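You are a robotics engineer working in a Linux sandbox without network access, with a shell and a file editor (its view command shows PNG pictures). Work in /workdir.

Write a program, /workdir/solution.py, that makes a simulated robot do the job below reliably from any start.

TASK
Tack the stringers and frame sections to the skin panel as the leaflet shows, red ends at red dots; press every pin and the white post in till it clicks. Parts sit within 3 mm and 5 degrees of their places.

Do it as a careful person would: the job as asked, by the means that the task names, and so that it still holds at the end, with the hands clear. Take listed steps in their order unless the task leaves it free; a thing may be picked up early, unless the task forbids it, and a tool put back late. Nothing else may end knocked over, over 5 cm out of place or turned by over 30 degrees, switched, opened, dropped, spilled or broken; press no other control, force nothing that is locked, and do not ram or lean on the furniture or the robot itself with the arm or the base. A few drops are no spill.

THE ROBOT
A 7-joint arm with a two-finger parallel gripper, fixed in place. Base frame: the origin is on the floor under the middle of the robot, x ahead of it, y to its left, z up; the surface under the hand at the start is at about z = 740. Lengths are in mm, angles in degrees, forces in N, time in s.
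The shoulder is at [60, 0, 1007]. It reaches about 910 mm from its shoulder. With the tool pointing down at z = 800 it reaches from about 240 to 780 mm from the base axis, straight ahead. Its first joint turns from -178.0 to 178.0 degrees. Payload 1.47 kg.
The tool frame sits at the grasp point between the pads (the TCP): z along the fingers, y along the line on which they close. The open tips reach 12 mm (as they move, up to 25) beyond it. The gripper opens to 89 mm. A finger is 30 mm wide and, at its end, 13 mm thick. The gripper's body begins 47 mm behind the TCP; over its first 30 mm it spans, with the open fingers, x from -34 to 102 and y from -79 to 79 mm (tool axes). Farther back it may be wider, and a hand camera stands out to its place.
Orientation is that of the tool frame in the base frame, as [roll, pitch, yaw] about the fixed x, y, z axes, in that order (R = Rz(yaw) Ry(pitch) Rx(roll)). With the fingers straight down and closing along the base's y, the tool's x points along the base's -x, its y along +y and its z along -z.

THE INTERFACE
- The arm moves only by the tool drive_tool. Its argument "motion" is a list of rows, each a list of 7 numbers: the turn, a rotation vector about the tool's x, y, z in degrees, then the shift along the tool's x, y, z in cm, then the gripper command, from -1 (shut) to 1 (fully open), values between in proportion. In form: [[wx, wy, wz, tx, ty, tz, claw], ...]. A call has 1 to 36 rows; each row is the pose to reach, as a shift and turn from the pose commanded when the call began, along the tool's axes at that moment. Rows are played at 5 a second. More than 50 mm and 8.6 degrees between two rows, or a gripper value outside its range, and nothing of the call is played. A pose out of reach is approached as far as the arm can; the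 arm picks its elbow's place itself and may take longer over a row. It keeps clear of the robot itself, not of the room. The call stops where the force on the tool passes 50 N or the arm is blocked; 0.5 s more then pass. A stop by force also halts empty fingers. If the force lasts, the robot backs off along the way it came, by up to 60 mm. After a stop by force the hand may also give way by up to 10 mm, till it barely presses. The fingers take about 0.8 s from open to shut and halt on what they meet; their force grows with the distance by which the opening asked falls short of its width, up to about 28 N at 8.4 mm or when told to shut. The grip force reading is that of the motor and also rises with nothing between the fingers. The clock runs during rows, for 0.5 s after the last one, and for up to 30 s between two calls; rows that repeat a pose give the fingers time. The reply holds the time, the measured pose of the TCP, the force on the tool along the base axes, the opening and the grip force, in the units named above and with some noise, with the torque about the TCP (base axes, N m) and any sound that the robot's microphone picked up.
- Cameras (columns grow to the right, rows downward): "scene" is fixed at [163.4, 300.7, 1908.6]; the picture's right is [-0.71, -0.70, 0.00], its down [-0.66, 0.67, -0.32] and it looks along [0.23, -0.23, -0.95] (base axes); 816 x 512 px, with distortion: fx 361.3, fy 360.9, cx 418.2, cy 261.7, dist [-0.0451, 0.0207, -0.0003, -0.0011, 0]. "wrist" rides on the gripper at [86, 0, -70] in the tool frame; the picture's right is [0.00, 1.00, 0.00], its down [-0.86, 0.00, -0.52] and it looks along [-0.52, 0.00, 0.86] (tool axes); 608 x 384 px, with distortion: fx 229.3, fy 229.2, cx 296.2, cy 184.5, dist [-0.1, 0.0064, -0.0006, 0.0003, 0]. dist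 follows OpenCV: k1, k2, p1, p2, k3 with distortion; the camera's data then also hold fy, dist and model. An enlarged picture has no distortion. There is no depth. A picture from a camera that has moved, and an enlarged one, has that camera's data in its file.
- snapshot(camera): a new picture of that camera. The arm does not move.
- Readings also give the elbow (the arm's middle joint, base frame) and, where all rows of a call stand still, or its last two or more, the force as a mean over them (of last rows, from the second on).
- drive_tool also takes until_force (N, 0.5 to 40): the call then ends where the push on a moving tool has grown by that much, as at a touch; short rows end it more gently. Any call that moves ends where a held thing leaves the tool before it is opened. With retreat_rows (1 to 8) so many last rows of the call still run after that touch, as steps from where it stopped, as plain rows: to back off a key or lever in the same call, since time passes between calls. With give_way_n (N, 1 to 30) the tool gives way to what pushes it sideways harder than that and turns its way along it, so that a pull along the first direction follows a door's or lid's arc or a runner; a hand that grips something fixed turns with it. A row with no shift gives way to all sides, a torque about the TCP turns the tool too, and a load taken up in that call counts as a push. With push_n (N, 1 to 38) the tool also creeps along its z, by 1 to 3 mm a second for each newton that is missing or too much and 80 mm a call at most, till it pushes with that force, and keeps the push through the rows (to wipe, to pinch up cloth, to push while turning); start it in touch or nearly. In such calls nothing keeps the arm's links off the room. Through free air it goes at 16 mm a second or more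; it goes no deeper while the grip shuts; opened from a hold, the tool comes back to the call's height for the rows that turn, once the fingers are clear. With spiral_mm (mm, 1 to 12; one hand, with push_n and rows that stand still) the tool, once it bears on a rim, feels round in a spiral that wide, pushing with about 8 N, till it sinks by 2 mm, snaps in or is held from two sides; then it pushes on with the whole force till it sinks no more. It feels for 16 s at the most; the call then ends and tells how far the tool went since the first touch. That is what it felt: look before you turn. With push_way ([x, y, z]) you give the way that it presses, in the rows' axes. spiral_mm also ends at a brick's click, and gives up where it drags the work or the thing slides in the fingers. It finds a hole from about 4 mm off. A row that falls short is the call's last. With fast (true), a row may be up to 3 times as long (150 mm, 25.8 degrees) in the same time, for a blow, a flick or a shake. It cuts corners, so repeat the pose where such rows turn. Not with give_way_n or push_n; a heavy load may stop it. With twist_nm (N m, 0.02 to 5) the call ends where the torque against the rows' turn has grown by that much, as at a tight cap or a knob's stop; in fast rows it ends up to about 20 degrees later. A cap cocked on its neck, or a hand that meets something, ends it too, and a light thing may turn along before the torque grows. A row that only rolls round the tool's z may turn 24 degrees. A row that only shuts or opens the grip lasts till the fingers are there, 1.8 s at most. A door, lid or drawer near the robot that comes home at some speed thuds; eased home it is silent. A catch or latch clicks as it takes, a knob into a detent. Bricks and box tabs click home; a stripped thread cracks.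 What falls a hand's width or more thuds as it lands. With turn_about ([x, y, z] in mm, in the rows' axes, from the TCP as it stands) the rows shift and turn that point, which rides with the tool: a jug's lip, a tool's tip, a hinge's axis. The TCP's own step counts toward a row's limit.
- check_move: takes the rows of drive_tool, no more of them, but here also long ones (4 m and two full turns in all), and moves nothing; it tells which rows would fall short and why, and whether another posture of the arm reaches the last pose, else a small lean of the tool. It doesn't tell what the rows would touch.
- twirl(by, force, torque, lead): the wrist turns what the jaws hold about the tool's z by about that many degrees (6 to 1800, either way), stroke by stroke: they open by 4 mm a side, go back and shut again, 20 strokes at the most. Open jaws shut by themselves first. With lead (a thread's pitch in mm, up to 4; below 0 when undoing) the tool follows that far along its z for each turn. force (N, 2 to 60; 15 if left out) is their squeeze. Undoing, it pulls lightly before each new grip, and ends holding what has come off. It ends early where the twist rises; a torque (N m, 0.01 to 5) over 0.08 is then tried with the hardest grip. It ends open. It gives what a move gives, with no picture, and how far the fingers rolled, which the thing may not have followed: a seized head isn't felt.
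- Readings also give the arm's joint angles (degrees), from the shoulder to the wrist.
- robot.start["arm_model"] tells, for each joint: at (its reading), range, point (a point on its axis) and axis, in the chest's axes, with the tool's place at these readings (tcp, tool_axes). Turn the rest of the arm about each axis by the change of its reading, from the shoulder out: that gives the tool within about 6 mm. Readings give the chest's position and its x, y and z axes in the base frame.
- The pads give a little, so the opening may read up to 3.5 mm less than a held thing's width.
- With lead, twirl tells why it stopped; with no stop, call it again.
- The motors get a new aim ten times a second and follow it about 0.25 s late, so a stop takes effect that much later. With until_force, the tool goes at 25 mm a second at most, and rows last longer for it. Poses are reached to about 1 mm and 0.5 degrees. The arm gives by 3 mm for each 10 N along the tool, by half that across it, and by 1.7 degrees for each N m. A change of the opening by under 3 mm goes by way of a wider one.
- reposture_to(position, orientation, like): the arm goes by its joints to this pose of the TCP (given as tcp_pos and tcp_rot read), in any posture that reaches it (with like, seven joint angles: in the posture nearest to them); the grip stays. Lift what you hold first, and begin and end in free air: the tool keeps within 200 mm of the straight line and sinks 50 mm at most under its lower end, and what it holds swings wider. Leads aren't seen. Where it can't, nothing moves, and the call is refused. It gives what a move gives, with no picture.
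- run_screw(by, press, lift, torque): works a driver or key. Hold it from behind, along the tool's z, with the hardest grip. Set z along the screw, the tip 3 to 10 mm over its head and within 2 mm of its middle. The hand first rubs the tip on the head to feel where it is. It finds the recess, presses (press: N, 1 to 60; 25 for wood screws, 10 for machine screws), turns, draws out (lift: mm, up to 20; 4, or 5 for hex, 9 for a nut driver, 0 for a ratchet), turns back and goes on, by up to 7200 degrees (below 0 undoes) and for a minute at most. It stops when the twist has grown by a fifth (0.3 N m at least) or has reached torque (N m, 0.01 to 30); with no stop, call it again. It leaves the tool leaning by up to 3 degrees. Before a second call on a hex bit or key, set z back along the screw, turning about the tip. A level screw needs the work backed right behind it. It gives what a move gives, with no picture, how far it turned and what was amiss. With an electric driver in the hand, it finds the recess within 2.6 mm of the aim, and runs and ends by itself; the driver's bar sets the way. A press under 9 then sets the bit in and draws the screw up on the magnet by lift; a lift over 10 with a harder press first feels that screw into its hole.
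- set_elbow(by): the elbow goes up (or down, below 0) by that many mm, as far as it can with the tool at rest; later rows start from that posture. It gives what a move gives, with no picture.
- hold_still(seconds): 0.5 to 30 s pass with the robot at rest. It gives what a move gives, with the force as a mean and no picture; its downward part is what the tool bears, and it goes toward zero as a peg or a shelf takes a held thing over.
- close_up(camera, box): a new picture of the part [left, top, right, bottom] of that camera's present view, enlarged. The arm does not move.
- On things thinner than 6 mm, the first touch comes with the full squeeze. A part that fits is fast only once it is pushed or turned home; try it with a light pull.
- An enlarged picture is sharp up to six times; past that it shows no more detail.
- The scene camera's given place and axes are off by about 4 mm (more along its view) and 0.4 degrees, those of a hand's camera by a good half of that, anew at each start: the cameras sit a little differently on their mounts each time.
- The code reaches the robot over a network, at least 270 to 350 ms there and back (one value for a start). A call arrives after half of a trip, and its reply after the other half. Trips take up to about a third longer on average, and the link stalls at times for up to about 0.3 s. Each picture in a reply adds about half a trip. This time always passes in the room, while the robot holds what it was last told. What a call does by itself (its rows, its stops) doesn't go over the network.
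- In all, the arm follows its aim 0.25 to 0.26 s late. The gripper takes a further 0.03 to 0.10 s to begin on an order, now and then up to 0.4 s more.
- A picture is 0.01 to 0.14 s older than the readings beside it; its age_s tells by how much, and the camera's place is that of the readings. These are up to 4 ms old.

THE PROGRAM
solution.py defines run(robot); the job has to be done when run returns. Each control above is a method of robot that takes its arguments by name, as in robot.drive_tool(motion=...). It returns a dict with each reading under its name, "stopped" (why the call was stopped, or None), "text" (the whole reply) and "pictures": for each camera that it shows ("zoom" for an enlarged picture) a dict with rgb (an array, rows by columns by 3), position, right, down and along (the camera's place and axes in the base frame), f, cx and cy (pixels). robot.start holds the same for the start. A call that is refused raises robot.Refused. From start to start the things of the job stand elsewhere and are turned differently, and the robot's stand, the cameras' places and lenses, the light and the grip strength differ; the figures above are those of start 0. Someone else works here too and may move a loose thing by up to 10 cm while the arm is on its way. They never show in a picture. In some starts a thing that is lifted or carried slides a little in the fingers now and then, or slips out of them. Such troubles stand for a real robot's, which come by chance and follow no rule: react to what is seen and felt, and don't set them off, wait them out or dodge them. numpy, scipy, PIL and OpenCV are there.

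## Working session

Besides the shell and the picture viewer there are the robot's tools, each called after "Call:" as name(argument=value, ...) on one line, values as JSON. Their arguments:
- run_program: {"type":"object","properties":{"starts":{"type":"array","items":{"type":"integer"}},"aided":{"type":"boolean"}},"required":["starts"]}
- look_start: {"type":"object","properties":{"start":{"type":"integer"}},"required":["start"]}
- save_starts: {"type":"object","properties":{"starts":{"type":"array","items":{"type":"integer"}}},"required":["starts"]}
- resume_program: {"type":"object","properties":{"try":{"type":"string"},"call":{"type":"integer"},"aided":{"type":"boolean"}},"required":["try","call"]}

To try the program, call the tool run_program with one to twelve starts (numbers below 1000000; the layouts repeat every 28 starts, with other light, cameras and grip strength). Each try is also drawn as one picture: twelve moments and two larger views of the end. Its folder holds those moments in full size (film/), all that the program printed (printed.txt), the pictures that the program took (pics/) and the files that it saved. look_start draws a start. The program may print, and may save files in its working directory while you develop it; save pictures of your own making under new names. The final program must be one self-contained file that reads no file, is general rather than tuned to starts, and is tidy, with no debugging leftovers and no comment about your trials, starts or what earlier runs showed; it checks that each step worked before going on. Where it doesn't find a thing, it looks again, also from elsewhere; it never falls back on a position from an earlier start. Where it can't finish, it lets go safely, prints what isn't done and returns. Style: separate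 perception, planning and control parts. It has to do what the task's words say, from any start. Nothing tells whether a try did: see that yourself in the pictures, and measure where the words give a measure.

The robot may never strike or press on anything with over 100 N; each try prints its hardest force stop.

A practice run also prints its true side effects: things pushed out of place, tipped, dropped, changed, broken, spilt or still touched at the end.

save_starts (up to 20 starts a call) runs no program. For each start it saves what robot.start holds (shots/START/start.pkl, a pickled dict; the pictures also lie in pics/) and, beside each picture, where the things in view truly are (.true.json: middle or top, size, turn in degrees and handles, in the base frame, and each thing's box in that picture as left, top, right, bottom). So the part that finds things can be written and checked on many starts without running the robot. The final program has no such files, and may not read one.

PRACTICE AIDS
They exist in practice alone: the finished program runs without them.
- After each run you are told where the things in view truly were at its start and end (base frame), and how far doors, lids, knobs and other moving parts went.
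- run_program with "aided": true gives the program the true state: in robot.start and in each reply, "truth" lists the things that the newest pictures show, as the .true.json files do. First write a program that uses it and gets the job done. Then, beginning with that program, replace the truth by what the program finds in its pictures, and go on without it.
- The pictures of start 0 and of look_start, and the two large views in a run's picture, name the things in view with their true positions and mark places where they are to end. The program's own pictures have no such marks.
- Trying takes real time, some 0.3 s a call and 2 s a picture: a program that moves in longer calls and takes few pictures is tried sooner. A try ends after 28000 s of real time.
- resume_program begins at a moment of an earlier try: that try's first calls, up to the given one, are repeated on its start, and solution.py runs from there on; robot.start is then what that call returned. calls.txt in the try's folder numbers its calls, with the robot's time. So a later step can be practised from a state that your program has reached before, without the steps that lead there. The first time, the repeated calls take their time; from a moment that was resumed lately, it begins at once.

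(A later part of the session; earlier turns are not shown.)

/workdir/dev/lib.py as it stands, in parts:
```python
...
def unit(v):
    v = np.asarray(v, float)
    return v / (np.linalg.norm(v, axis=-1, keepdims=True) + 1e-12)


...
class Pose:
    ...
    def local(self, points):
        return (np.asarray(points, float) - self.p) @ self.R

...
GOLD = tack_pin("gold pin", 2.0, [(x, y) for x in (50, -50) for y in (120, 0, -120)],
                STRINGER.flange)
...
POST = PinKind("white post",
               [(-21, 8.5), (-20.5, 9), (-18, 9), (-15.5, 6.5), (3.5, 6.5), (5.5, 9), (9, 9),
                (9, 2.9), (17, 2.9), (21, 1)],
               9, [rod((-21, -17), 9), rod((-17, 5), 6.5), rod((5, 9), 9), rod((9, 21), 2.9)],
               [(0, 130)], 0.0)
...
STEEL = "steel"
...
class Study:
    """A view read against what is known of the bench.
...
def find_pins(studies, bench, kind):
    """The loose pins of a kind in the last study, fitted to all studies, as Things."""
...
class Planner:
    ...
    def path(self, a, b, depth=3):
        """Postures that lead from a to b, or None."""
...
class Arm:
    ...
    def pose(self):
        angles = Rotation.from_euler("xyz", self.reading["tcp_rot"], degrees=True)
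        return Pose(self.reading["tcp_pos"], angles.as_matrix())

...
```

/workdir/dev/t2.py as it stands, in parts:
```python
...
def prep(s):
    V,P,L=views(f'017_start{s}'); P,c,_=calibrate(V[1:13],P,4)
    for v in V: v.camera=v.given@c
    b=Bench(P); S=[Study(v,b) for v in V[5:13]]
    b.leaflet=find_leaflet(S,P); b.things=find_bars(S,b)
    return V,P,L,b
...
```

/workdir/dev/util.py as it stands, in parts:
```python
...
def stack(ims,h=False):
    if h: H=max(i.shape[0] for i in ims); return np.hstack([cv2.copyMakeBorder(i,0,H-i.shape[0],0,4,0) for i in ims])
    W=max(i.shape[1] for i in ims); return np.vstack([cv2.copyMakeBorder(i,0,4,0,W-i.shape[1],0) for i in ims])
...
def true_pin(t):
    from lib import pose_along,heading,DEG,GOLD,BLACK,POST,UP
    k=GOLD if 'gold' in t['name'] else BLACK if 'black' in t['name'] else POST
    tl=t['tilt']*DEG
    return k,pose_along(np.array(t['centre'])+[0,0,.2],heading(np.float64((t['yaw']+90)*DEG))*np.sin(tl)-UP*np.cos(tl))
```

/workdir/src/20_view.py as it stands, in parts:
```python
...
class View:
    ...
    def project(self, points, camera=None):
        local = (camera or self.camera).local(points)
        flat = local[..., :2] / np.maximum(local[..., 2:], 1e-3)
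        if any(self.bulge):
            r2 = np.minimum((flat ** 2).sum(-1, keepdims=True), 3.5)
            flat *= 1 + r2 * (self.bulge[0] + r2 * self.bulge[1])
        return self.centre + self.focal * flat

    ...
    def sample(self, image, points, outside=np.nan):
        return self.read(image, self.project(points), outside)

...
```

```bash
cd /workdir; cat src/45_paths.py src/60_arm.py src/70_lookout.py dev/x_log.py dev/x_survey.py dev/util.py dev/t2.py dev/t3.py dev/build.sh
```

```text
# ======================================================================================
# Planning: postures, paths and viewpoints
# ======================================================================================

JOINT_EFFORT = np.array([1.0, 1.0, 0.7, 0.7, 0.6, 0.6, 0.45])


class Bench:
    """What is known of the bench: the panel's pose and every part on it."""

    def __init__(self, panel=None):
        self.panel = panel
        self.leaflet = LEAFLET_ZONE
        self.wood = np.array([5.15, 0.09, 0.32])
        self.things = []

    @property
    def top(self):
        return self.panel.p[2] + BENCH_Z if self.panel else NOMINAL_BENCH_HEIGHT

    def of(self, kind, placed=None):
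        return [t for t in self.things if t.kind is kind and placed in (None, t.placed)]

    def level_under(self, points):
        """Height of the skin or the bench top, whichever is under each point."""
        on_skin = (abs(self.panel.local(points)[..., :2]) < PANEL_BASE.half[:2]).all(-1)
        return np.where(on_skin, self.panel.p[2], self.top)

    def fixtures(self):
        dowels = [box((x - 3, x + 3), (y - 3, y + 3), (0, 11)) for x, y, _ in DOWELS]
        solids = [PANEL_BASE, self.leaflet] + RACKS + SURROUNDINGS + dowels
        return [solid.at(self.panel) for solid in solids]

    def obstacles(self, without=()):
        if self.panel is None:
            unknown = box((-2000, 2000), (-2000, 2000), (0, self.top + 100))
            return Obstacles([unknown], -np.inf)
        loose = [s for thing in self.things if thing not in without for s in thing.solids]
        return Obstacles(self.fixtures() + loose, self.top)


class Planner:
    """Finds postures and joint paths that keep the arm clear of given obstacles."""

    def __init__(self, kinematics, obstacles, load=None):
        self.kin = kinematics
        self.obstacles = obstacles
        coarse = shell((-15, 15), (-58, 58), (-45, 25), 15)
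        self.outline = np.vstack([HAND_POINTS, coarse] + ([] if load is None else [load]))

    def arm_clear(self, q):
        middles, radii = self.kin.spheres(q)
        room = (self.obstacles.distance(middles, beyond=100) - radii).min(1)
        return (room > 8) & ~self.kin.folded_on_itself(q)

    def hand_room(self, pose):
        return self.obstacles.distance(pose(self.outline)).min()

    def posture(self, pose, near=None, then=(), pull=0.35):
        """The best (posture, cost) at a pose from which straight moves reach `then`."""
        q = self.kin.postures(pose)
        if not len(q):
            return None, np.inf
        cost = self.kin.strain(q)
        if near is not None:
            cost = cost + pull * np.linalg.norm((q - near) * JOINT_EFFORT, axis=1)
        best = np.argsort(cost)[::2][:40]
        q, cost = q[best], cost[best]
        cost[~self.arm_clear(q)] = np.inf
        last = q
        for later in then:
            options = self.kin.postures(later)
            if not len(options) or cost.min() == np.inf:
                return None, np.inf
            change = abs(last[:, None] - options[None]).max(2)
            last = options[(change + 0.1 * self.kin.strain(options)).argmin(1)]
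            cost = cost + 0.5 * self.kin.strain(last)
            cost[(change.min(1) > 32 * DEG) | ~self.arm_clear(last)] = np.inf
        return (q[cost.argmin()], cost.min()) if cost.min() < np.inf else (None, np.inf)

    def hop_clear(self, a, b):
        """Whether a straight move of the joints is clear and keeps near the tool's line."""
        steps = int(abs((b - a) * JOINT_EFFORT).max() / (4 * DEG)) + 3
        t = np.linspace(0, 1, steps)[:, None]
        q = a + (b - a) * t
        *_, p, R = self.kin.links(q)
        if (np.linalg.norm(p - p[0] - (p[-1] - p[0]) * t, axis=1).max() > 130
                or p[:, 2].min() < min(p[0, 2], p[-1, 2]) - 30
                or p[:, 2].max() > max(p[0, 2], p[-1, 2]) + 60
                or not self.arm_clear(q[1:-1]).all()):
            return False
        room = [self.hand_room(Pose(*place)) for place in zip(p, R)]
        return min(room[1:-1]) >= min(14, room[0] - 1, room[-1] - 1)

    def path(self, a, b, depth=3):
        """Postures that lead from a to b, or None."""
        if self.hop_clear(a, b):
            return [b]
        if depth == 0:
            return None
        middle = (a + b) / 2
        start, end, halfway = self.kin.tool(a), self.kin.tool(b), self.kin.tool(middle)
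        on_line = (start.p + end.p) / 2
        upright = turn_between(halfway.R[:, 2], -UP) @ halfway.R
        attempts = 0
        for lift, R, blend in itertools.product((0, 45, 100, 180), (halfway.R, upright), (0, 1)):
            place = on_line + blend * (halfway.p - on_line) * [1, 1, 0] + lift * UP
            if self.hand_room(Pose(place, R)) < 25:
                continue
            via, _ = self.posture(Pose(place, R), middle, pull=3)
            if via is None or abs(via - middle).max() > 60 * DEG:
                continue
            first = self.path(a, via, depth - 1)
            second = first and self.path(via, b, depth - 1)
            if second:
                return first + second
            attempts += 1
            if attempts > depth:
                break
        return None

    def viewpoints(self, mount, target, distance, near, toward=UP, facings=None, slack=35 * DEG):
        """(pose, posture) pairs, best first, that see a target from about a given direction.

        The target appears somewhat above the picture's middle, clear of the fingers.
        """
        inward = unit((self.kin.shoulder - target) * [1, 1, 0])
        sight = mount.R @ unit([0, -0.3, 1])
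        level = np.arctan2(-sight[0], sight[2])
        found = []
        for give in np.arange(0, slack + 0.01, 12 * DEG):
            back = unit(toward + inward * np.tan(give))
            for facing in np.arange(12) * 30 * DEG if facings is None else facings:
                R = turn_between(UP, back) @ attitude(facing, level)
                pose = Pose(target + back * distance - R @ mount.p, R)
                q, cost = self.posture(pose, near)
                if q is not None and self.hand_room(pose) > 16:
                    found.append((cost + 2.5 * give, pose, q))
            if len(found) >= 3 and min(f[0] for f in found) < 2.5 * give + 1.2:
                break
        return [f[1:] for f in sorted(found, key=lambda f: f[0])]


# ======================================================================================
# Control: the arm, the gripper and the hand camera
# ======================================================================================

class Arm:
    """Moves the robot and keeps track of where it has been told to be."""

    def __init__(self, robot):
        self.robot = robot
        self.kin = Kinematics(robot.start)
        self.reading = robot.start
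        self.aim = self.pose
        self.opening = self.gap
        self.heard = ""

    @property
    def pose(self):
        angles = Rotation.from_euler("xyz", self.reading["tcp_rot"], degrees=True)
        return Pose(self.reading["tcp_pos"], angles.as_matrix())

    @property
    def joints(self):
        return np.radians(self.reading["joint angles"])

    @property
    def gap(self):
        return self.reading["finger_gap"]

    @property
    def force(self):
        return np.array(self.reading.get("mean force") or self.reading["contact_force"])

    def _note(self, reply):
        self.reading = reply
        self.heard += str(reply.get("heard") or "")
        return reply["stopped"]

    def _rows(self, goal, step, opening):
        shift, twist = self.aim.offset(goal)
        count = int(max(np.linalg.norm(shift) / step, np.linalg.norm(twist) / (7 * DEG))) + 1
        count = min(count, 32)
        claw = float(np.clip((opening + 0.3) / 44.4 - 1, -1, 1)) if opening > 0 else -1.0
        return [[*(twist * t / DEG).tolist(), *(shift * t / 10).tolist(), claw]
                for t in np.arange(1, count + 1) / count]

    def can_slide(self, goal):
        reply = self.robot.check_move(motion=self._rows(goal, 20, self.opening))
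        return not reply.get("would fall short")

    def slide(self, goal, step=30.0, opening=None, rest=0, **options):
        """Move the tool straight to a pose. Returns why it stopped early, or None."""
        if opening is not None:
            self.opening = opening
        rows = self._rows(goal, step, self.opening)
        stopped = self._note(self.robot.drive_tool(motion=rows + rows[-1:] * rest, **options))
        astray = np.linalg.norm(self.pose.p - goal.p) > 2.5 and np.linalg.norm(self.force) < 3
        self.aim = self.pose if stopped or astray or "push_n" in options else goal
        return stopped

    def grip(self, opening):
        self.slide(self.aim, opening=opening, rest=1)

    def hop(self, q, pose=None):
        """Go by the joints to a posture. Returns False if the robot refuses."""
        pose = pose or self.kin.tool(q)
        try:
            stopped = self._note(self.robot.reposture_to(
                position=pose.p.tolist(), like=np.degrees(q).tolist(),
                orientation=Rotation.from_matrix(pose.R).as_euler("xyz", degrees=True).tolist()))
        except self.robot.Refused:
            return False
        self.aim = self.pose if stopped else pose
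        if stopped:
            raise Trouble(f"a move was stopped: {stopped}")
        return True

    def travel(self, planner, pose, q):
        """Go through free air to a pose and posture. Returns whether the arm got there."""
        path = planner.path(self.joints, q) or []
        refusals = 0
        while path and refusals < 4:
            if self.hop(path[0], pose if len(path) == 1 else None):
                path.pop(0)
                if not path:
                    return True
            else:
                refusals += 1
                path.insert(0, (self.joints + path[0]) / 2)
        return False


class HandCamera:
    """Takes enlarged pictures with the wrist camera and corrects their given pose."""

    def __init__(self, arm):
        self.arm = arm
        self.lens = arm.robot.start["pictures"]["wrist"]
        self.mount = arm.pose.inverse() @ View(self.lens).camera
        self.correction = Pose()

    def shoot(self, points):
        """A picture just wide enough for these points."""
        whole = View(self.lens)
        whole.camera = self.arm.pose @ self.mount
        size = np.array(whole.rgb.shape[1::-1], float)
        seen = np.clip(whole.project(points), 0, size)
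        low, high = seen.min(0), seen.max(0)
        half = size / 2 * np.clip(((high - low) / size).max(), 1 / 6, 1)
        middle = np.clip((low + high) / 2, half, size - half)
        corners = np.r_[np.ceil(middle - half), np.floor(middle + half)].astype(int)
        reply = self.arm.robot.close_up(camera="wrist", box=corners.tolist())
        return View(reply["pictures"]["zoom"], self.correction, self.arm.pose, self.arm.gap)


# ======================================================================================
# Control: carrying the camera about to find things
# ======================================================================================

class Lookout:
    """Takes the hand camera to where it sees what is asked for."""

    def __init__(self, arm, bench):
        self.arm, self.bench = arm, bench
        self.camera = HandCamera(arm)

    def planner(self):
        return Planner(self.arm.kin, self.bench.obstacles())

    def face(self, target, distance, toward=UP, facings=None):
        """Bring the camera to a distance from a target, about in the direction `toward`."""
        planner = self.planner()
        for farther in (0, 50, 120):
            for pose, q in planner.viewpoints(self.camera.mount, target, distance + farther,
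                                              self.arm.joints, toward, facings)[:4]:
                if self.arm.travel(planner, pose, q):
                    return
        raise Trouble("no place to look from")

    def around(self, target, radius):
        return self.camera.shoot(target + radius * heading(np.arange(8) * np.pi / 4))

    def locate_panel(self):
        """Find the panel from above, then measure it and the camera's mounting together."""
        level = NOMINAL_BENCH_HEIGHT - BENCH_Z
        patch = green_patch([View(p) for p in self.arm.robot.start["pictures"].values()], level)
        guesses = [] if patch is None else [patch.mean(0)]
        guesses += list(450 * heading(np.radians([0, 50, -50, 100, -100])) + level * UP)
        for guess in guesses:
            for _ in range(2):
                self.face(guess, 400)
                view = self.around(guess, 420)
                self.bench.panel = find_panel(view, level)
                if self.bench.panel and self._measure_panel():
                    return
                self.bench.panel = None
                patch = green_patch([view], level)
                if patch is None:
                    break
                guess = patch.mean(0)
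        raise Trouble("the skin panel is not found")

    def _measure_panel(self):
        panel, views = self.bench.panel, []
        ahead = bearing(panel.axis)
        for x, y, toward, facing in ((0, 0, (0, 0, 1), 0), (0, 55, (0, 0.7, 1), 90),
                                     (0, -55, (0, -0.7, 1), -90), (0, 0, (0.6, 0, 1), 0)):
            target = panel([x, y, 0])
            self.face(target, 225, panel.R @ unit(toward),
                      ahead + (facing + np.array([0, 25, -25])) * DEG)
            views.append(self.around(target, 105))
        try:
            panel, _, _ = calibrate(views, panel, 9)
            self.bench.panel, self.camera.correction, error = calibrate(views, panel, 7)
        except Trouble:
            return False
        return error < 0.5


import json, time
class Logged:
    """dev wrapper: logs calls, refusals and picture metadata"""
    def __init__(s, robot):
        s.r = robot; s.log = {'pics': [], 'refused': [], 'calls': []}; s.tag = ''; s.last = robot.start; s.truth = {}; s.n = 0
    def __getattr__(s, k):
        a = getattr(s.r, k)
        if k in ('start', 'Refused'): return a
        def call(**kw):
            s.n += 1
            try:
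                r = a(**kw)
            except s.r.Refused as e:
                s.log['refused'].append(dict(n=s.n, k=k, kw=kw, q=s.last['joint angles'], why=str(e)))
                raise
            if k == 'check_move': return r
            if 'tcp_pos' in r: s.last = r
            s.log['calls'].append(dict(n=s.n, k=k, tag=s.tag, kw={x: (y if x != 'motion' else [len(y), y[-1]]) for x, y in kw.items()}, **{x: r.get(x) for x in ('time', 'tcp_pos', 'tcp_rot', 'contact_force', 'mean force', 'ft_torque', 'finger_gap', 'finger_force', 'joint angles', 'stopped', 'heard')}))
            if k in ('close_up', 'snapshot'):
                s.log['pics'].append(dict(n=s.n, tag=s.tag, truth=r.get('truth'), pos=s.last['tcp_pos'], rot=s.last['tcp_rot'], gap=s.last['finger_gap']))
            return r
        return call
    def save(s): json.dump(s.log, open('log.json', 'w'))

import traceback
def guarded(f):
    def run(robot):
        robot = Logged(robot); t0 = time.time(); c0 = time.process_time()
        try: f(robot)
        except Exception as e:
            open('error.txt', 'w').write(traceback.format_exc()); print('EXC', repr(e), traceback.extract_tb(e.__traceback__)[-1].lineno)
        robot.save()
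        print('wall', round(time.time() - t0), 'cpu', round(time.process_time() - c0), 'refused', len(robot.log['refused']))
    return run


@guarded
def run(robot):
    arm = Arm(robot); bench = Bench(); look = Lookout(arm, bench)
    t0 = time.time(); robot.tag = 'cal'
    try:
        look.locate_panel()
        P = bench.panel; C = look.camera.correction
        robot.log['panel'] = [P.p.tolist(), P.R.tolist()]; robot.log['corr'] = [C.p.tolist(), C.R.tolist()]
        print('panel', P.p.round(2), round(bearing(P.axis) / DEG, 2), 'corr', C.p.round(2), Rotation.from_matrix(C.R).as_rotvec(degrees=True).round(2))
        robot.tag = 'survey'
        ahead = bearing(P.axis)
        for i, y in enumerate((-490, -230, 230, 490)):
            for x in (-85, 195)[::1 if i % 2 else -1]:
                look.face(P([x, y, BENCH_Z]), 370, UP, ahead + np.radians([0, 15, -15]))
                look.camera.shoot(P(np.array([(x + a, y + b, BENCH_Z) for a in (-140, 140) for b in (-190, 190)])))
        pins = {}
        for p in robot.log['pics']:
            for t in p['truth']:
                if 'pin' in t['name'] or 'post' in t['name']: pins[tuple(t['centre'])] = t
        robot.log['pins'] = list(pins.values())
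        robot.tag = 'close'
        for c in sorted(pins, key=lambda c: -P.local(c)[1]):
            c = np.array(c)
            try:
                look.face(c, 190, unit(UP + 0.5 * heading(np.float64(c[0] * 7.3)))); look.around(c, 75)
            except Trouble as e: print('T', c, e)
        print(len(pins), 'pins')
    except Trouble as e:
        print('TROUBLE', e)
import json,cv2,numpy as np,glob,pickle
def load(f):
    p=json.load(open(f[:-4]+'.json'))
    for k in ('position','right','down','along'): p[k]=np.array(p[k],float)
    p['rgb']=cv2.imread(f)[:,:,::-1].copy(); return p
def pics(run):
    d=sorted(glob.glob('/workdir/runs/'+run+'*'))[-1]
    return {f.split('/')[-1][:-4]:load(f) for f in sorted(glob.glob(d+'/pics/*.png'))}
from scipy.spatial.transform import Rotation as Rot
def cam(p,x=None):
    R=np.array([p['right'],p['down'],p['along']]).T; U,_,V=np.linalg.svd(R); R=U@V
    if x is None: return p['position'],R
    return p['position']+R@x[:3],R@Rot.from_rotvec(x[3:6]).as_matrix()
def proj(p,X,x=None):
    c,R=cam(p,x); w=(np.asarray(X,float)-c)@R; a=w[...,0]/w[...,2]; b=w[...,1]/w[...,2]
    k=p.get('dist',[0,0]); r2=a*a+b*b; d=1+k[0]*r2+k[1]*r2*r2
    return np.stack([p['cx']-.25+p['f']*a*d,p['cy']-.25+p['f']*b*d],-1)
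def plane(p,o,ea,eb,ra,rb,s,x=None,grid=10):
    A,B=np.meshgrid(np.arange(ra[0],ra[1],1/s),np.arange(rb[0],rb[1],1/s))
    X=np.array(o)+A[...,None]*np.array(ea)+B[...,None]*np.array(eb); uv=proj(p,X,x).astype(np.float32)
    im=cv2.remap(p['rgb'],uv[...,0],uv[...,1],cv2.INTER_CUBIC)[:,:,::-1].copy()
    if grid:
        for a in range(int(np.ceil(ra[0]/grid))*grid,int(ra[1]),grid):
            u=int(round((a-ra[0])*s)); im[::4,min(u,im.shape[1]-1)]=(255,0,0); cv2.putText(im,str(a),(u+1,10),0,.33,(255,0,255),1)
        for b in range(int(np.ceil(rb[0]/grid))*grid,int(rb[1]),grid):
            v=int(round((b-rb[0])*s)); im[min(v,im.shape[0]-1),::4]=(255,0,0); cv2.putText(im,str(b),(1,v-1),0,.33,(255,0,255),1)
    return im
def stack(ims,h=False):
    if h: H=max(i.shape[0] for i in ims); return np.hstack([cv2.copyMakeBorder(i,0,H-i.shape[0],0,4,0) for i in ims])
    W=max(i.shape[1] for i in ims); return np.vstack([cv2.copyMakeBorder(i,0,4,0,W-i.shape[1],0) for i in ims])
def true_panel(s):
    from lib import Pose,rot_z
    T=json.load(open(f'/workdir/shots/{s}/pics/000_scene.true.json'))['things']+json.load(open(f'/workdir/shots/{s}/pics/000_wrist.true.json'))['things']
    fr=[t for t in T if t['name']=='frame section']
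    a=np.radians(round((fr[0]['yaw']+90)/45)*45); R=rot_z(a)
    c=max((np.array(t['centre']) for t in fr),key=lambda c:c@R[:,1])
    return Pose(np.r_[(c+R@[-35.3,236,0])[:2],762.4],R)
def views(run):
    """list of (tag, View) of a logged run, panel, log"""
    from lib import Pose,View
    d=sorted(glob.glob('/workdir/runs/'+run))[-1]; L=json.load(open(d+'/log.json'))
    C=Pose(*L['corr']) if 'corr' in L else None; out=[]
    fs=sorted(glob.glob(d+'/pics/*zoom.png'),key=lambda f:int(f.split('/')[-1].split('_')[0]))
    for f,m in zip(fs,L['pics']):
        v=View(load(f),C,Pose(m['pos'],Rot.from_euler('xyz',m['rot'],degrees=True).as_matrix()),m['gap']); v.tag=m['tag']; v.file=f; v.n=m['n']; out.append(v)
    return out,(Pose(*L['panel']) if 'panel' in L else None),L
def true_pin(t):
    from lib import pose_along,heading,DEG,GOLD,BLACK,POST,UP
    k=GOLD if 'gold' in t['name'] else BLACK if 'black' in t['name'] else POST
    tl=t['tilt']*DEG
    return k,pose_along(np.array(t['centre'])+[0,0,.2],heading(np.float64((t['yaw']+90)*DEG))*np.sin(tl)-UP*np.cos(tl))
import sys,time; sys.path.insert(0,'dev')
from lib import *; from util import *
np.set_printoptions(precision=1,suppress=True,linewidth=200)
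def draw(v,things):
    im=v.rgb[...,::-1].astype(np.uint8).copy()
    for t in things:
        m=v.cover([s.corners() for s in t.solids]).astype(np.uint8)
        cv2.drawContours(im,cv2.findContours(m,cv2.RETR_LIST,cv2.CHAIN_APPROX_NONE)[0],-1,(255,0,255),1)
        cv2.putText(im,f'{t.score:.2f}',tuple(np.clip(v.project(t.pose.p),-999,999).astype(int)+12),0,.45,(255,0,0))
    return im
def prep(s):
    V,P,L=views(f'017_start{s}'); P,c,_=calibrate(V[1:13],P,4)
    for v in V: v.camera=v.given@c
    b=Bench(P); S=[Study(v,b) for v in V[5:13]]
    b.leaflet=find_leaflet(S,P); b.things=find_bars(S,b)
    return V,P,L,b
if __name__=='__main__':
  for s in map(int,sys.argv[1:]):
    t=time.time(); V,P,L,b=prep(s)
    print(s,'leaf',b.leaflet.pose.p,[(t.kind.name[:3],P.local(t.pose.p)[:2].round(1).tolist(),float(round(wrap(bearing(t.pose.axis)-bearing(P.axis))/DEG,1))) for t in b.things][:0],len(b.things),round(time.time()-t,1))
    T=[true_pin(t) for t in L['pins']]; seen={i:[] for i in range(len(T))}; extra=[]; t=time.time()
    for j,v in enumerate(V[5:13]):
        S=Study(v,b)
        for k in PIN_KINDS:
            for f in find_pins([S],b,k):
                d=[np.linalg.norm(f.pose.p-p.p)+1e3*(kk is not k) for kk,p in T]; i=int(np.argmin(d))
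                if d[i]<25: seen[i].append((round(f.score,2),round(d[i],1),round(np.arccos(np.clip(f.pose.axis@T[i][1].axis,-1,1))/DEG)))
                else: extra.append((j,k.name[:5],P.local(f.pose.p).round().tolist(),round(f.score,2)))
    print('  ',*[T[i][0].name[0]+str(max(x,default='MISS')).replace('np.float64','').replace(' ','') for i,x in seen.items()]); print('   extra',str(extra).replace('np.float64',''),round(time.time()-t,1))
import sys,time; sys.path.insert(0,'dev')
from t2 import *
ims=[]; E=[]
for s in map(int,sys.argv[1:]):
    V,P,L,b=prep(s); T=[true_pin(t) for t in L['pins']]; out=[]
    for v in V[13:]:
        S=Study(v,b); F=[f for k in PIN_KINDS for f in find_pins([S],b,k)]
        c=np.array([304,192]); k,p=min(T,key=lambda t:np.linalg.norm(v.project(t[1].p)-c))
        f=min([f for f in F if f.kind is k],key=lambda f:np.linalg.norm(f.pose.p-p.p),default=None)
        if f is None: out.append('MISS'); bad=True
        else:
            e=p.local(f.pose.p); a=np.arccos(np.clip(f.pose.axis@p.axis,-1,1))/DEG; out.append(f'{k.name[0]}{f.score:.2f}'+(f'!{np.linalg.norm(e):.0f}/{a:.0f}' if np.linalg.norm(e)>1.5 or a>2.5 else '')); bad='!' in out[-1] or f.score<.7
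            if not bad: E.append((PIN_KINDS.index(k),*e,a))
        for g in F:
            if min(np.linalg.norm(g.pose.p-t[1].p)+99*(t[0] is not g.kind) for t in T)>8 and g is not f and not(g.kind is POST and g.score>.8): bad=True; out.append(f'(x{g.kind.name[0]}{g.score:.2f})')
        if bad: ims.append(cv2.resize(draw(v,F),None,fx=.66,fy=.66,interpolation=cv2.INTER_AREA))
    print(s,*out)
E=np.array(E)
np.set_printoptions(precision=2)
for k in (0,1): print(k,E[E[:,0]==k].mean(0)[1:],E[E[:,0]==k].std(0)[1:])
ims=ims[:20]
if ims: cv2.imwrite('pics/a.png',stack([stack(ims[i:i+4],True) for i in range(0,len(ims),4)]))
#!/bin/bash
# build.sh [extra files...]: src/*.py + extras -> solution.py ; also dev/lib.py for offline use
cd /workdir; cat src/*.py > dev/lib.py; cat src/*.py "$@" > solution.py; python3 -m py_compile solution.py && wc -l solution.py
```

```bash
cd /workdir; cat dev/b2.py; ls runs | tail -30; ls pics; cat shots/0/pics/000_scene.true.json | head -c 2500
```

```text
import numpy as np
from scipy.spatial.transform import Rotation as Rot
def skew(a): return np.array([[0,-a[2],a[1]],[a[2],0,-a[0]],[-a[1],a[0],0]])
class Kin:
    def __init__(s,start):
        m=start['arm_model']; C=np.array(start['chest axes']).T; c=np.array(start['chest position'])
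        s.q0=np.radians(m['at']); s.lo,s.hi=np.radians(m['range']).T
        s.pt=np.array(m['point'])@C.T+c; s.ax=np.array(m['axis'])@C.T; s.ax/=np.linalg.norm(s.ax,axis=1)[:,None]
        s.p=C@m['tcp']+c; s.R=C@np.array(m['tool_axes']).T
        s.K=np.array([skew(a) for a in s.ax]); s.K2=s.K@s.K
    def fk(s,q):
        R=np.eye(3); t=np.zeros(3); P=[];A=[]
        for i in range(7):
            P.append(R@s.pt[i]+t); A.append(R@s.ax[i]); d=q[i]-s.q0[i]
            E=np.eye(3)+np.sin(d)*s.K[i]+(1-np.cos(d))*s.K2[i]
            t=t+R@(s.pt[i]-E@s.pt[i]); R=R@E
        return R@s.p+t,R@s.R,np.array(P),np.array(A)
    def ik(s,p,R,q,pref=None):
        q=q.copy()
        for it in range(120):
            p1,R1,P,A=s.fk(q); e=np.r_[(p-p1)/300,Rot.from_matrix(R@R1.T).as_rotvec()]
            J=np.vstack([np.cross(A,p1-P).T/300,A.T]); Ji=J.T@np.linalg.inv(J@J.T+1e-4*np.eye(6))
            dq=Ji@e
            if it<90:
                g=np.zeros(7); g[2]=-q[2]*.3; g[4]=-q[4]*.05
                g+=np.maximum(0,s.lo+.3-q)*2-np.maximum(0,q-s.hi+.3)*2
                dq+=(np.eye(7)-Ji@J)@g
            dq*=min(1,.3/np.abs(dq).max()); q=np.clip(q+dq,s.lo,s.hi)
        return q,np.linalg.norm(e)
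    def best(s,p,R):
        out=[]
        az=np.arctan2(p[1],p[0])
        for j7 in (-2,0,2):
            q,e=s.ik(np.array(p,float),R,np.array([az,.3,0,1.5,0,1.2,j7]))
            out.append((e*1000+abs(q[2])+abs(q[4])*.5,tuple(q)))
        c,q=min(out); return np.array(q),c
import numpy as np, time
from scipy.spatial.transform import Rotation as Rot
def pose(r): return np.array(r['tcp_pos']), Rot.from_euler('xyz', r['tcp_rot'], degrees=True).as_matrix()
def down(yaw, tilt=0):
    return (Rot.from_euler('z',yaw,degrees=True)*Rot.from_euler('y',180,degrees=True)*Rot.from_euler('y',tilt,degrees=True)).as_matrix()
def proj(pic,P):
    v=np.array(P,float)-pic['position']; x=v@pic['right']/(v@pic['along']); y=v@pic['down']/(v@pic['along'])
    k=pic.get('dist',[0]*5); r2=x*x+y*y; d=1+k[0]*r2+k[1]*r2*r2
    return np.array([pic['cx']+pic['f']*x*d,pic['cy']+pic['f']*y*d])
class A:
    def __init__(s, robot): s.robot=robot; s.r=robot.start; s.g=1
    def go(s,p,R,g=None,step=40,**k):
        if g is not None: s.g=g
        p0,R0=pose(s.r); d=R0.T@(np.array(p)-p0); w=Rot.from_matrix(R0.T@R).as_rotvec(degrees=True)
        n=int(max(np.linalg.norm(d)/step,np.linalg.norm(w)/8))+1
        rows=[[*(w*i/n),*(d*i/n/10),s.g] for i in range(1,n+1)]
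        rows.append(rows[-1])
        s.r=s.robot.drive_tool(motion=[[float(x) for x in r] for r in rows],**k)
        print('GO',np.round(p,1),s.r['stopped'],s.r['text'].split('elbow')[0].replace('\n',' | '))
    def zoom(s,P,half):
        p,R=pose(s.r)
        pic=dict(position=p+R@[86,0,-70],right=R@[0,1,0],down=R@[-.856,0,-.517],along=R@[-.517,0,.856],f=229.3,cx=296.2,cy=184.5,dist=[-.1,.0064])
        u,v=proj(pic,P)
        u=min(max(u,half*1.58+1),607-half*1.58); v=min(max(v,half+1),383-half)
        return s.robot.close_up(camera='wrist',box=[int(u-half*1.58),int(v-half),int(u+half*1.58),int(v+half)])
import numpy as np
from scipy.spatial.transform import Rotation
def rot_y(a):
    a=np.asarray(a,float); c,s,o,l=np.cos(a),np.sin(a),np.zeros_like(a),np.ones_like(a)
    return np.stack([c,o,s,o,l,o,-s,o,c],-1).reshape(a.shape+(3,3))
def rot_z(a):
    a=np.asarray(a,float); c,s,o,l=np.cos(a),np.sin(a),np.zeros_like(a),np.ones_like(a)
    return np.stack([c,-s,o,s,c,o,o,o,l],-1).reshape(a.shape+(3,3))
def wrap(a): return (a+np.pi)%(2*np.pi)-np.pi
class Kinematics:
    def __init__(self,start):
        k=Kin(start); p,R,P,A=k.fk(np.zeros(7))
        self.lo,self.hi=k.lo,k.hi
        self.shoulder=P[0]; f=np.array([1,0,1.])
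        self.upper=(P[3]-P[0])*f; self.fore=(P[5]-P[3])*f; self.hand=(p-P[5])*f; self.mount=R.round()
    def postures(self,p,R):
        q7=np.radians(np.arange(-172,172.1,2.)); R6=R@self.mount.T@rot_z(-q7)
        v=p-R6@self.hand-self.shoulder; d=np.linalg.norm(v,axis=1)
        E,F=self.upper,self.fore; lE,lF=np.linalg.norm(E),np.linalg.norm(F)
        c=(d*d-lE*lE-lF*lF)/(2*lE*lF); ok=abs(c)<1
        q7,R6,v,d,c=q7[ok],R6[ok],v[ok],d[ok],c[ok]
        q4=np.arctan2(E[0],E[2])-np.arctan2(F[0],F[2])+np.arccos(c)
        w=E+rot_y(q4)@F; beta=q4-np.arctan2(w[:,0],w[:,2])
        e=v/d[:,None]; a6=R6[:,:,1]; m=np.cross(e,a6); lm=np.linalg.norm(m,axis=1)+1e-9; b1=m/lm[:,None]; b2=np.cross(e,b1)
        cp=-np.cos(beta)*(e*a6).sum(1)/(np.sin(beta)*lm+1e-12); ok=abs(cp)<=1; out=[]
        q7,R6,q4,beta,e,b1,b2,cp=[x[ok] for x in (q7,R6,q4,beta,e,b1,b2,cp)]
        for sg in (1,-1):
            n=cp[:,None]*b1+sg*np.sqrt(1-cp*cp)[:,None]*b2
            a5=np.cos(beta)[:,None]*e+np.sin(beta)[:,None]*np.cross(n,e)
            R4=np.stack([np.cross(n,a5),n,a5],-1); R3=R4@rot_y(-q4); M=R4.transpose(0,2,1)@R6
            q5=np.arctan2(-M[:,0,1],M[:,1,1]); q6=np.arctan2(-M[:,2,0],M[:,2,2])
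            q1=np.arctan2(R3[:,1,2],R3[:,0,2]); q2=np.arccos(np.clip(R3[:,2,2],-1,1)); q3=np.arctan2(R3[:,2,1],-R3[:,2,0])
            out+=[np.c_[q1,q2,q3,q4,q5,q6,q7],np.c_[wrap(q1+np.pi),-q2,wrap(q3+np.pi),q4,q5,q6,q7]]
        q=np.vstack(out); mg=np.radians(3)
        return q[((q>self.lo+mg)&(q<self.hi-mg)).all(1)]
    def best(self,p,R):
        q=self.postures(np.array(p,float),R)
        if not len(q): return None,99
        c=abs(q[:,2])+.5*abs(q[:,4])+.2*abs(q[:,6])+3*np.maximum(0,abs(q[:,6])-2.7)+2*np.maximum(0,-q[:,5]-.5)
        return q[c.argmin()],c.min()
MODEL={'arm_model': {'at': [-54.44, -11.71, 0.19, 113.95, 0.04, 77.76, 125.75], 'range': [[-175.0, 175.0], [-116.0, 118.0], [-175.0, 175.0], [-3.0, 181.0], [-175.0, 175.0], [-95.0, 178.0], [-175.0, 175.0]], 'point': [[60.0, 0.0, 0.0], [60.0, 0.0, 0.0], [25.4, 48.4, 286.9], [55.4, 6.7, 297.6], [260.6, -278.3, 300.7], [260.6, -278.3, 300.7], [305.0, -340.0, 203.7]], 'axis': [[0.0, 0.0, 1.0], [0.8135, 0.5816, 0.0], [-0.1181, 0.1652, 0.9792], [0.8115, 0.5843, -0.0007], [0.5709, -0.7932, -0.2119], [0.8116, 0.5842, 0.0], [0.0, 0.0, -1.0]], 'slides': [False, False, False, False, False, False, False], 'tcp': [305.0, -340.0, 53.9], 'tool_axes': [[-1.0, 0.0001, 0.0], [0.0001, 1.0, 0.0], [0.0, 0.0, -1.0]]}, 'chest axes': [[1.0, -0.0002, 0.0], [0.0002, 1.0, 0.0], [0.0, 0.0, 1.0]], 'chest position': [0.1, 0.1, 1007.1]}
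def short(r):
    return ' | '.join(l for l in r['text'].split('\n') if not l.startswith(('elbow','chest','joint','time','ft_','tcp_'))).replace('contact_force','F').replace('finger_','').replace("; the commanded pose now lies on the row's line, as far along as the tool got",'')
class B(A):
    def __init__(s,robot): A.__init__(s,robot); s.k=Kinematics(dict(MODEL)); s.c=pose(s.r)
    def jump(s,p,R):
        q,c=s.k.best(p,R)
        s.r=s.robot.reposture_to(position=[float(x) for x in p],orientation=Rot.from_matrix(R).as_euler('xyz',degrees=True).tolist(),like=np.degrees(q).tolist())
        s.c=(np.array(p,float),R); s.rep('JUMP')
    def rep(s,t):
        p,R=pose(s.r); print(t,s.c[0].round(1),'err',(p-s.c[0]).round(1),Rot.from_matrix(R@s.c[1].T).as_rotvec(degrees=True).round(2),short(s.r))
    def go(s,p=None,R=None,gap=None,step=40,hold=1,**k):
        if gap is not None: s.g=max(-1,min(1,(gap+.3)/44.4-1))
        p0,R0=s.c
        if p is None: p=p0
        if R is None: R=R0
        d=R0.T@(np.array(p)-p0); w=Rot.from_matrix(R0.T@R).as_rotvec(degrees=True)
        n=int(max(np.linalg.norm(d)/step,np.linalg.norm(w)/8))+1
        rows=[[*(w*i/n),*(d*i/n/10),s.g] for i in range(1,n+1)]
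        rows+=[rows[-1]]*hold
        s.r=s.robot.drive_tool(motion=[[float(x) for x in r] for r in rows],**k)
        s.c=(np.array(p,float),R); s.rep('GO')
        if s.r['stopped'] or 'push_n' in k: s.c=pose(s.r)
    def up(s,dz,**k): s.go(s.c[0]+[0,0,dz],**k)
def unit(deg): return np.array([np.cos(np.radians(deg)),np.sin(np.radians(deg)),0])
def pick(a,c,yaw,th,sc,gap=26):
    d=unit(yaw+90); R=down(yaw+270,th); c=np.array(c,float)
    corner=c+d*sc; corner[2]=740.7
    p=corner-R@[-15,0,25.1]
    a.go(gap=gap)
    a.jump(p+[0,0,70],R)
    a.go(p+[0,0,15]); a.go(p,step=5,until_force=4)
    a.go(p,gap=0,hold=3)
    P,Rm=pose(a.r); ax=d*np.cos(.04)+[0,0,-.04]
    tip=Rm.T@(c+25*ax-P); tip[1]=0; ax=Rm.T@ax; ax[1]=0; ax/=np.linalg.norm(ax)
    print('tip',tip,ax)
    a.up(20,step=10)
    a.zoom(pose(a.r)[0]+Rm@(tip-25*ax),55)
    a.up(70)
    return tip,ax
002_start0
003_start0
004_start0
005_start0
006_start0
007_start0
008_start0
009_start0
010_start0
012_start0
013_start0
016_start7
017_start0
017_start10
017_start2
017_start3
017_start5
017_start6
017_start7
017_start8
a.png
b.png
s.png
s2.png
sheet.png
sheet2.png
w.png
{"time_s": 0.0, "things": [{"name": "stringer", "centre": [451.0, 167.0, 751.0], "size": [320.0, 27.0, 22.0], "yaw": 0.0, "tilt": 0, "foot_top_z": [740.0, 762.0], "box": [351, 258, 426, 329]}, {"name": "frame section", "centre": [476.0, -309.0, 760.0], "size": [40.0, 230.0, 40.0], "yaw": -90.0, "tilt": 0, "foot_top_z": [740.0, 780.0], "box": [452, 174, 505, 219]}, {"name": "stringer", "centre": [449.0, 230.0, 751.0], "size": [320.0, 27.0, 22.0], "yaw": 1.0, "tilt": 0, "foot_top_z": [740.0, 762.0], "box": [338, 272, 412, 344]}, {"name": "frame section", "centre": [476.0, -381.0, 760.0], "size": [40.0, 230.0, 40.0], "yaw": -90.0, "tilt": 0, "foot_top_z":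 [740.0, 780.0], "box": [465, 162, 518, 206]}, {"name": "gold tack pin", "centre": [277.0, 263.0, 746.0], "size": [14.0, 14.0, 50.0], "yaw": 118.0, "tilt": 87, "foot_top_z": [738.0, 755.0], "box": [396, 347, 411, 354]}, {"name": "gold tack pin", "centre": [353.0, 345.0, 746.0], "size": [14.0, 14.0, 50.0], "yaw": 118.0, "tilt": 87, "foot_top_z": [738.0, 755.0], "box": [360, 349, 376, 355]}, {"name": "gold tack pin", "centre": [303.0, 376.0, 746.0], "size": [14.0, 14.0, 50.0], "yaw": 17.0, "tilt": 87, "foot_top_z": [738.0, 755.0], "box": [368, 363, 378, 379]}, {"name": "gold tack pin", "centre": [393.0, 411.0, 746.0], "size": [14.0, 14.0, 50.0], "yaw": 22.0, "tilt": 87, "foot_top_z": [738.0, 755.0], "box": [340, 350, 350, 367]}, {"name": "gold tack pin", "centre": [574.0, 378.0, 746.0], "size": [14.0, 14.0, 50.0], "yaw": -160.0, "tilt": 87, "foot_top_z": [738.0, 755.0], "box": [310, 305, 319, 319]}, {"name": "gold tack pin", "centre": [262.0, 351.0, 746.0], "size": [14.0, 14.0, 50.0], "yaw": -132.0, "tilt": 87, "foot_top_z": [738.0, 755.0], "box": [386, 367, 390, 385]}, {"name": "black tack pin", "centre": [375.0, -495.0, 746.0], "size": [14.0, 14.0, 50.0], "yaw": 63.0, "tilt": 88, "foot_top_z": [736.0, 756.0], "box": [527, 174, 535, 187]}, {"name": "black tack pin", "centre": [281.0, -264.0, 746.0], "size": [14.0, 14.0, 50.0], "yaw": -137.0, "tilt": 87, "foot_top_z": [738.0, 755.0], "box": [509, 232, 514, 247]}, {"name": "black tack pin", "centre": [692.0, -465.0, 746.0], "size": [14.0, 14.0, 50.0], "yaw": 128.0, "tilt": 87, "foot_top_z": [738.0, 755.0], "box": [455, 133, 468, 138]}, {"name": "black tack pin", "centre": [666.0, -324.0, 746.0], "size": [14.0, 14.0, 50.0], "yaw": 35.0, "tilt": 87, "foot_top_z": [738.0, 755.0], "box": [441, 156, 445, 168]}, {"name": "black tack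 pin", "centre": [666.0, -530.0, 746
```

View /workdir/pics/a.png

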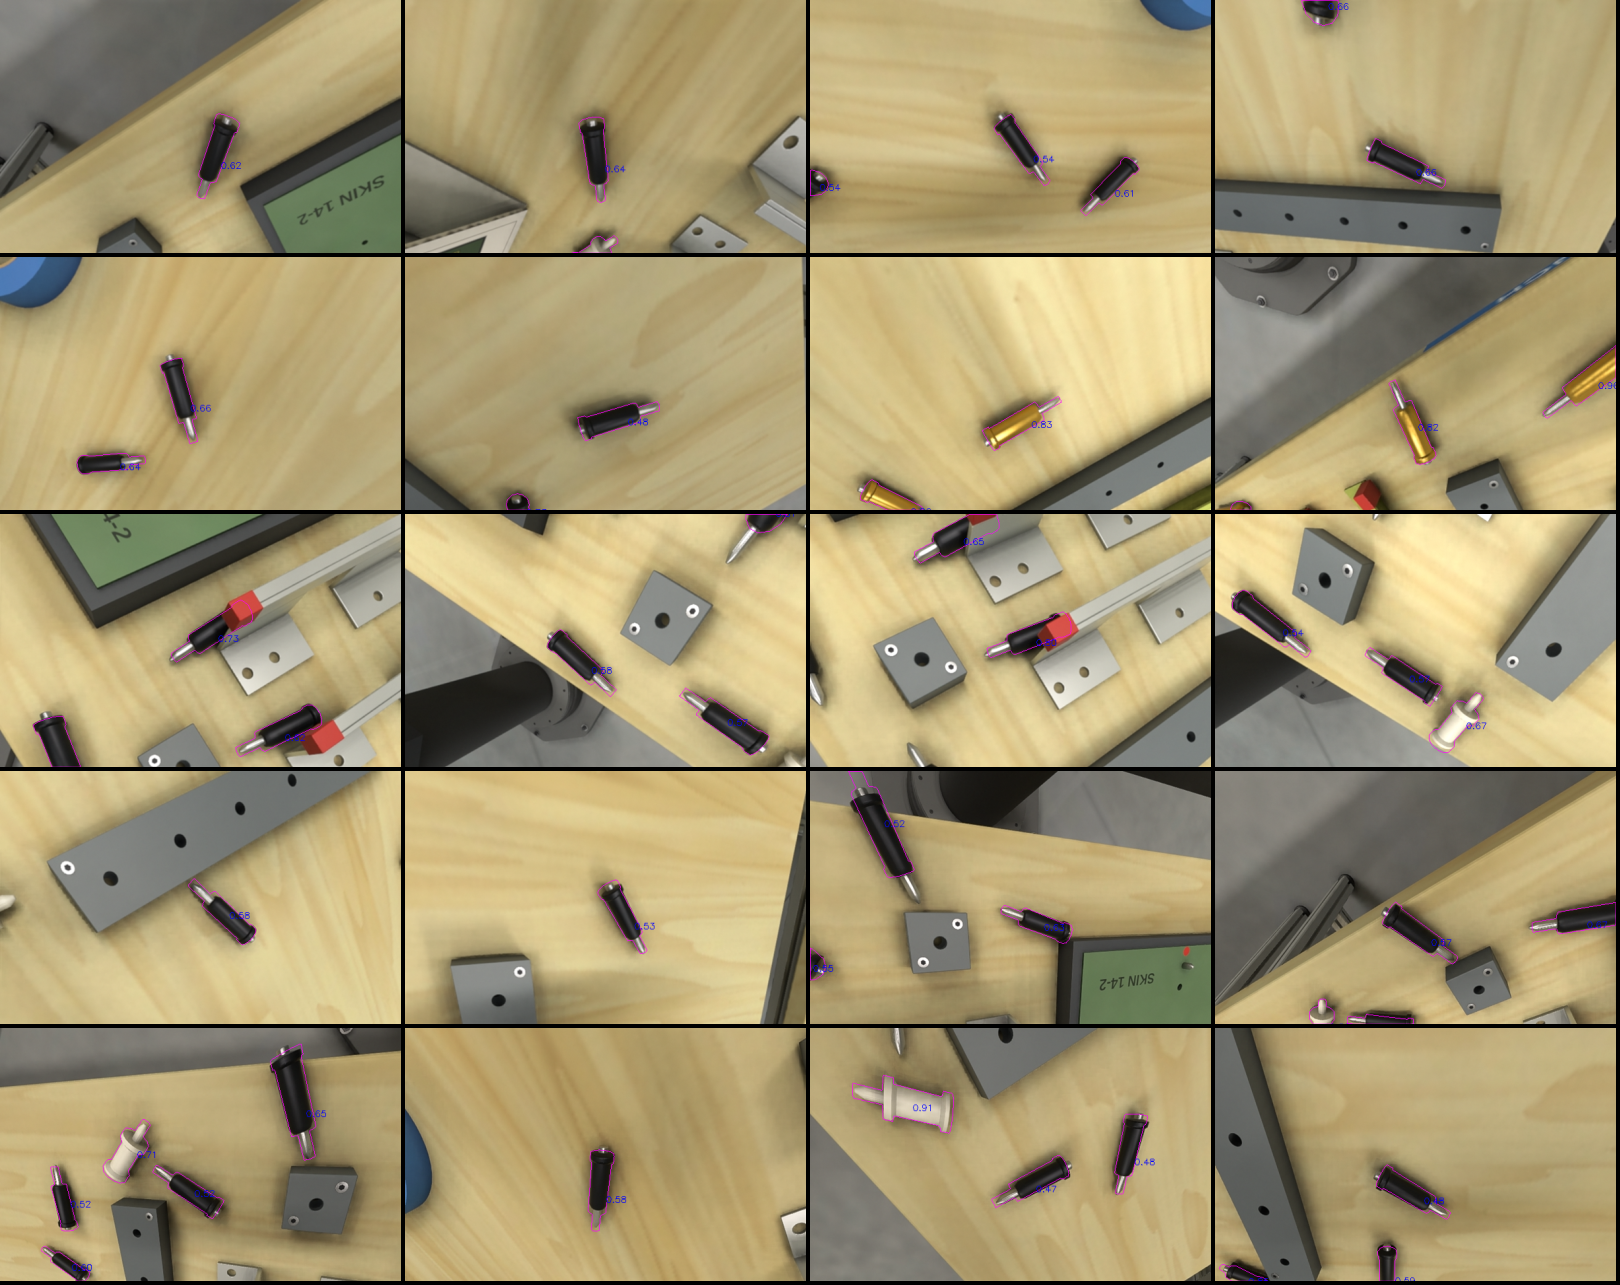

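```bash
cd /workdir; cat > dev/t4.py <<'E'
import sys,time; sys.path.insert(0,'dev')
from t2 import *
V,P,L,b=prep(0); T=[true_pin(t) for t in L['pins']]; ims=[]
for v in V[13:]:
    c=np.array([304,192]); k,p=min(T,key=lambda t:np.linalg.norm(v.project(t[1].p)-c))
    if k is GOLD and len(ims)>0 or k is POST: continue
    S=Study(v,b); F=find_pins([S],b,k); f=min(F,key=lambda f:np.linalg.norm(f.pose.p-p.p))
    ax=f.pose.axis; sight=unit(f.pose.p-v.camera.p); side=unit(np.cross(ax,sight))
    A,B=np.meshgrid(np.arange(-34,32,1/8),np.arange(-12,12,1/8)); X=f.pose.p+A[...,None]*ax+B[...,None]*side
    row=[]
    for im in (v.rgb[...,::-1]*1.3,np.dstack([np.nan_to_num(S.likeness[k],nan=.5)*255,np.nan_to_num(S.likeness[k],nan=0)*255,np.nan_to_num(S.likeness[STEEL],nan=0)*255])):
        o=np.clip(v.sample(np.ascontiguousarray(im,np.float32),X,0.),0,255).astype(np.uint8)
        for sg in (1,-1): cv2.polylines(o,[np.array([((s+34)*8,(sg*r+12)*8) for s,r in k.outline],np.int32)],False,(255,0,255))
        row.append(o)
    print(k.name,round(f.score,2),p.local(f.pose.p),round(sight@ax,2)); ims.append(stack(row,True))
cv2.imwrite('pics/a.png',stack(ims[:6]))
E
python3 dev/t4.py
```

```text
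gold pin 0.83 [0.5 0.5 0.8] 0.15
black pin 0.62 [-1.9 -0.3  0.7] 0.38
black pin 0.64 [-1.1  0.3  0.7] 0.44
black pin 0.54 [1.9 0.2 0.9] 0.27
black pin 0.66 [0.5 0.2 0.8] 0.06
black pin 0.66 [ 1.1 -0.2  0.8] -0.05
black pin 0.48 [-1.5 -0.6  0.7] 0.23
```

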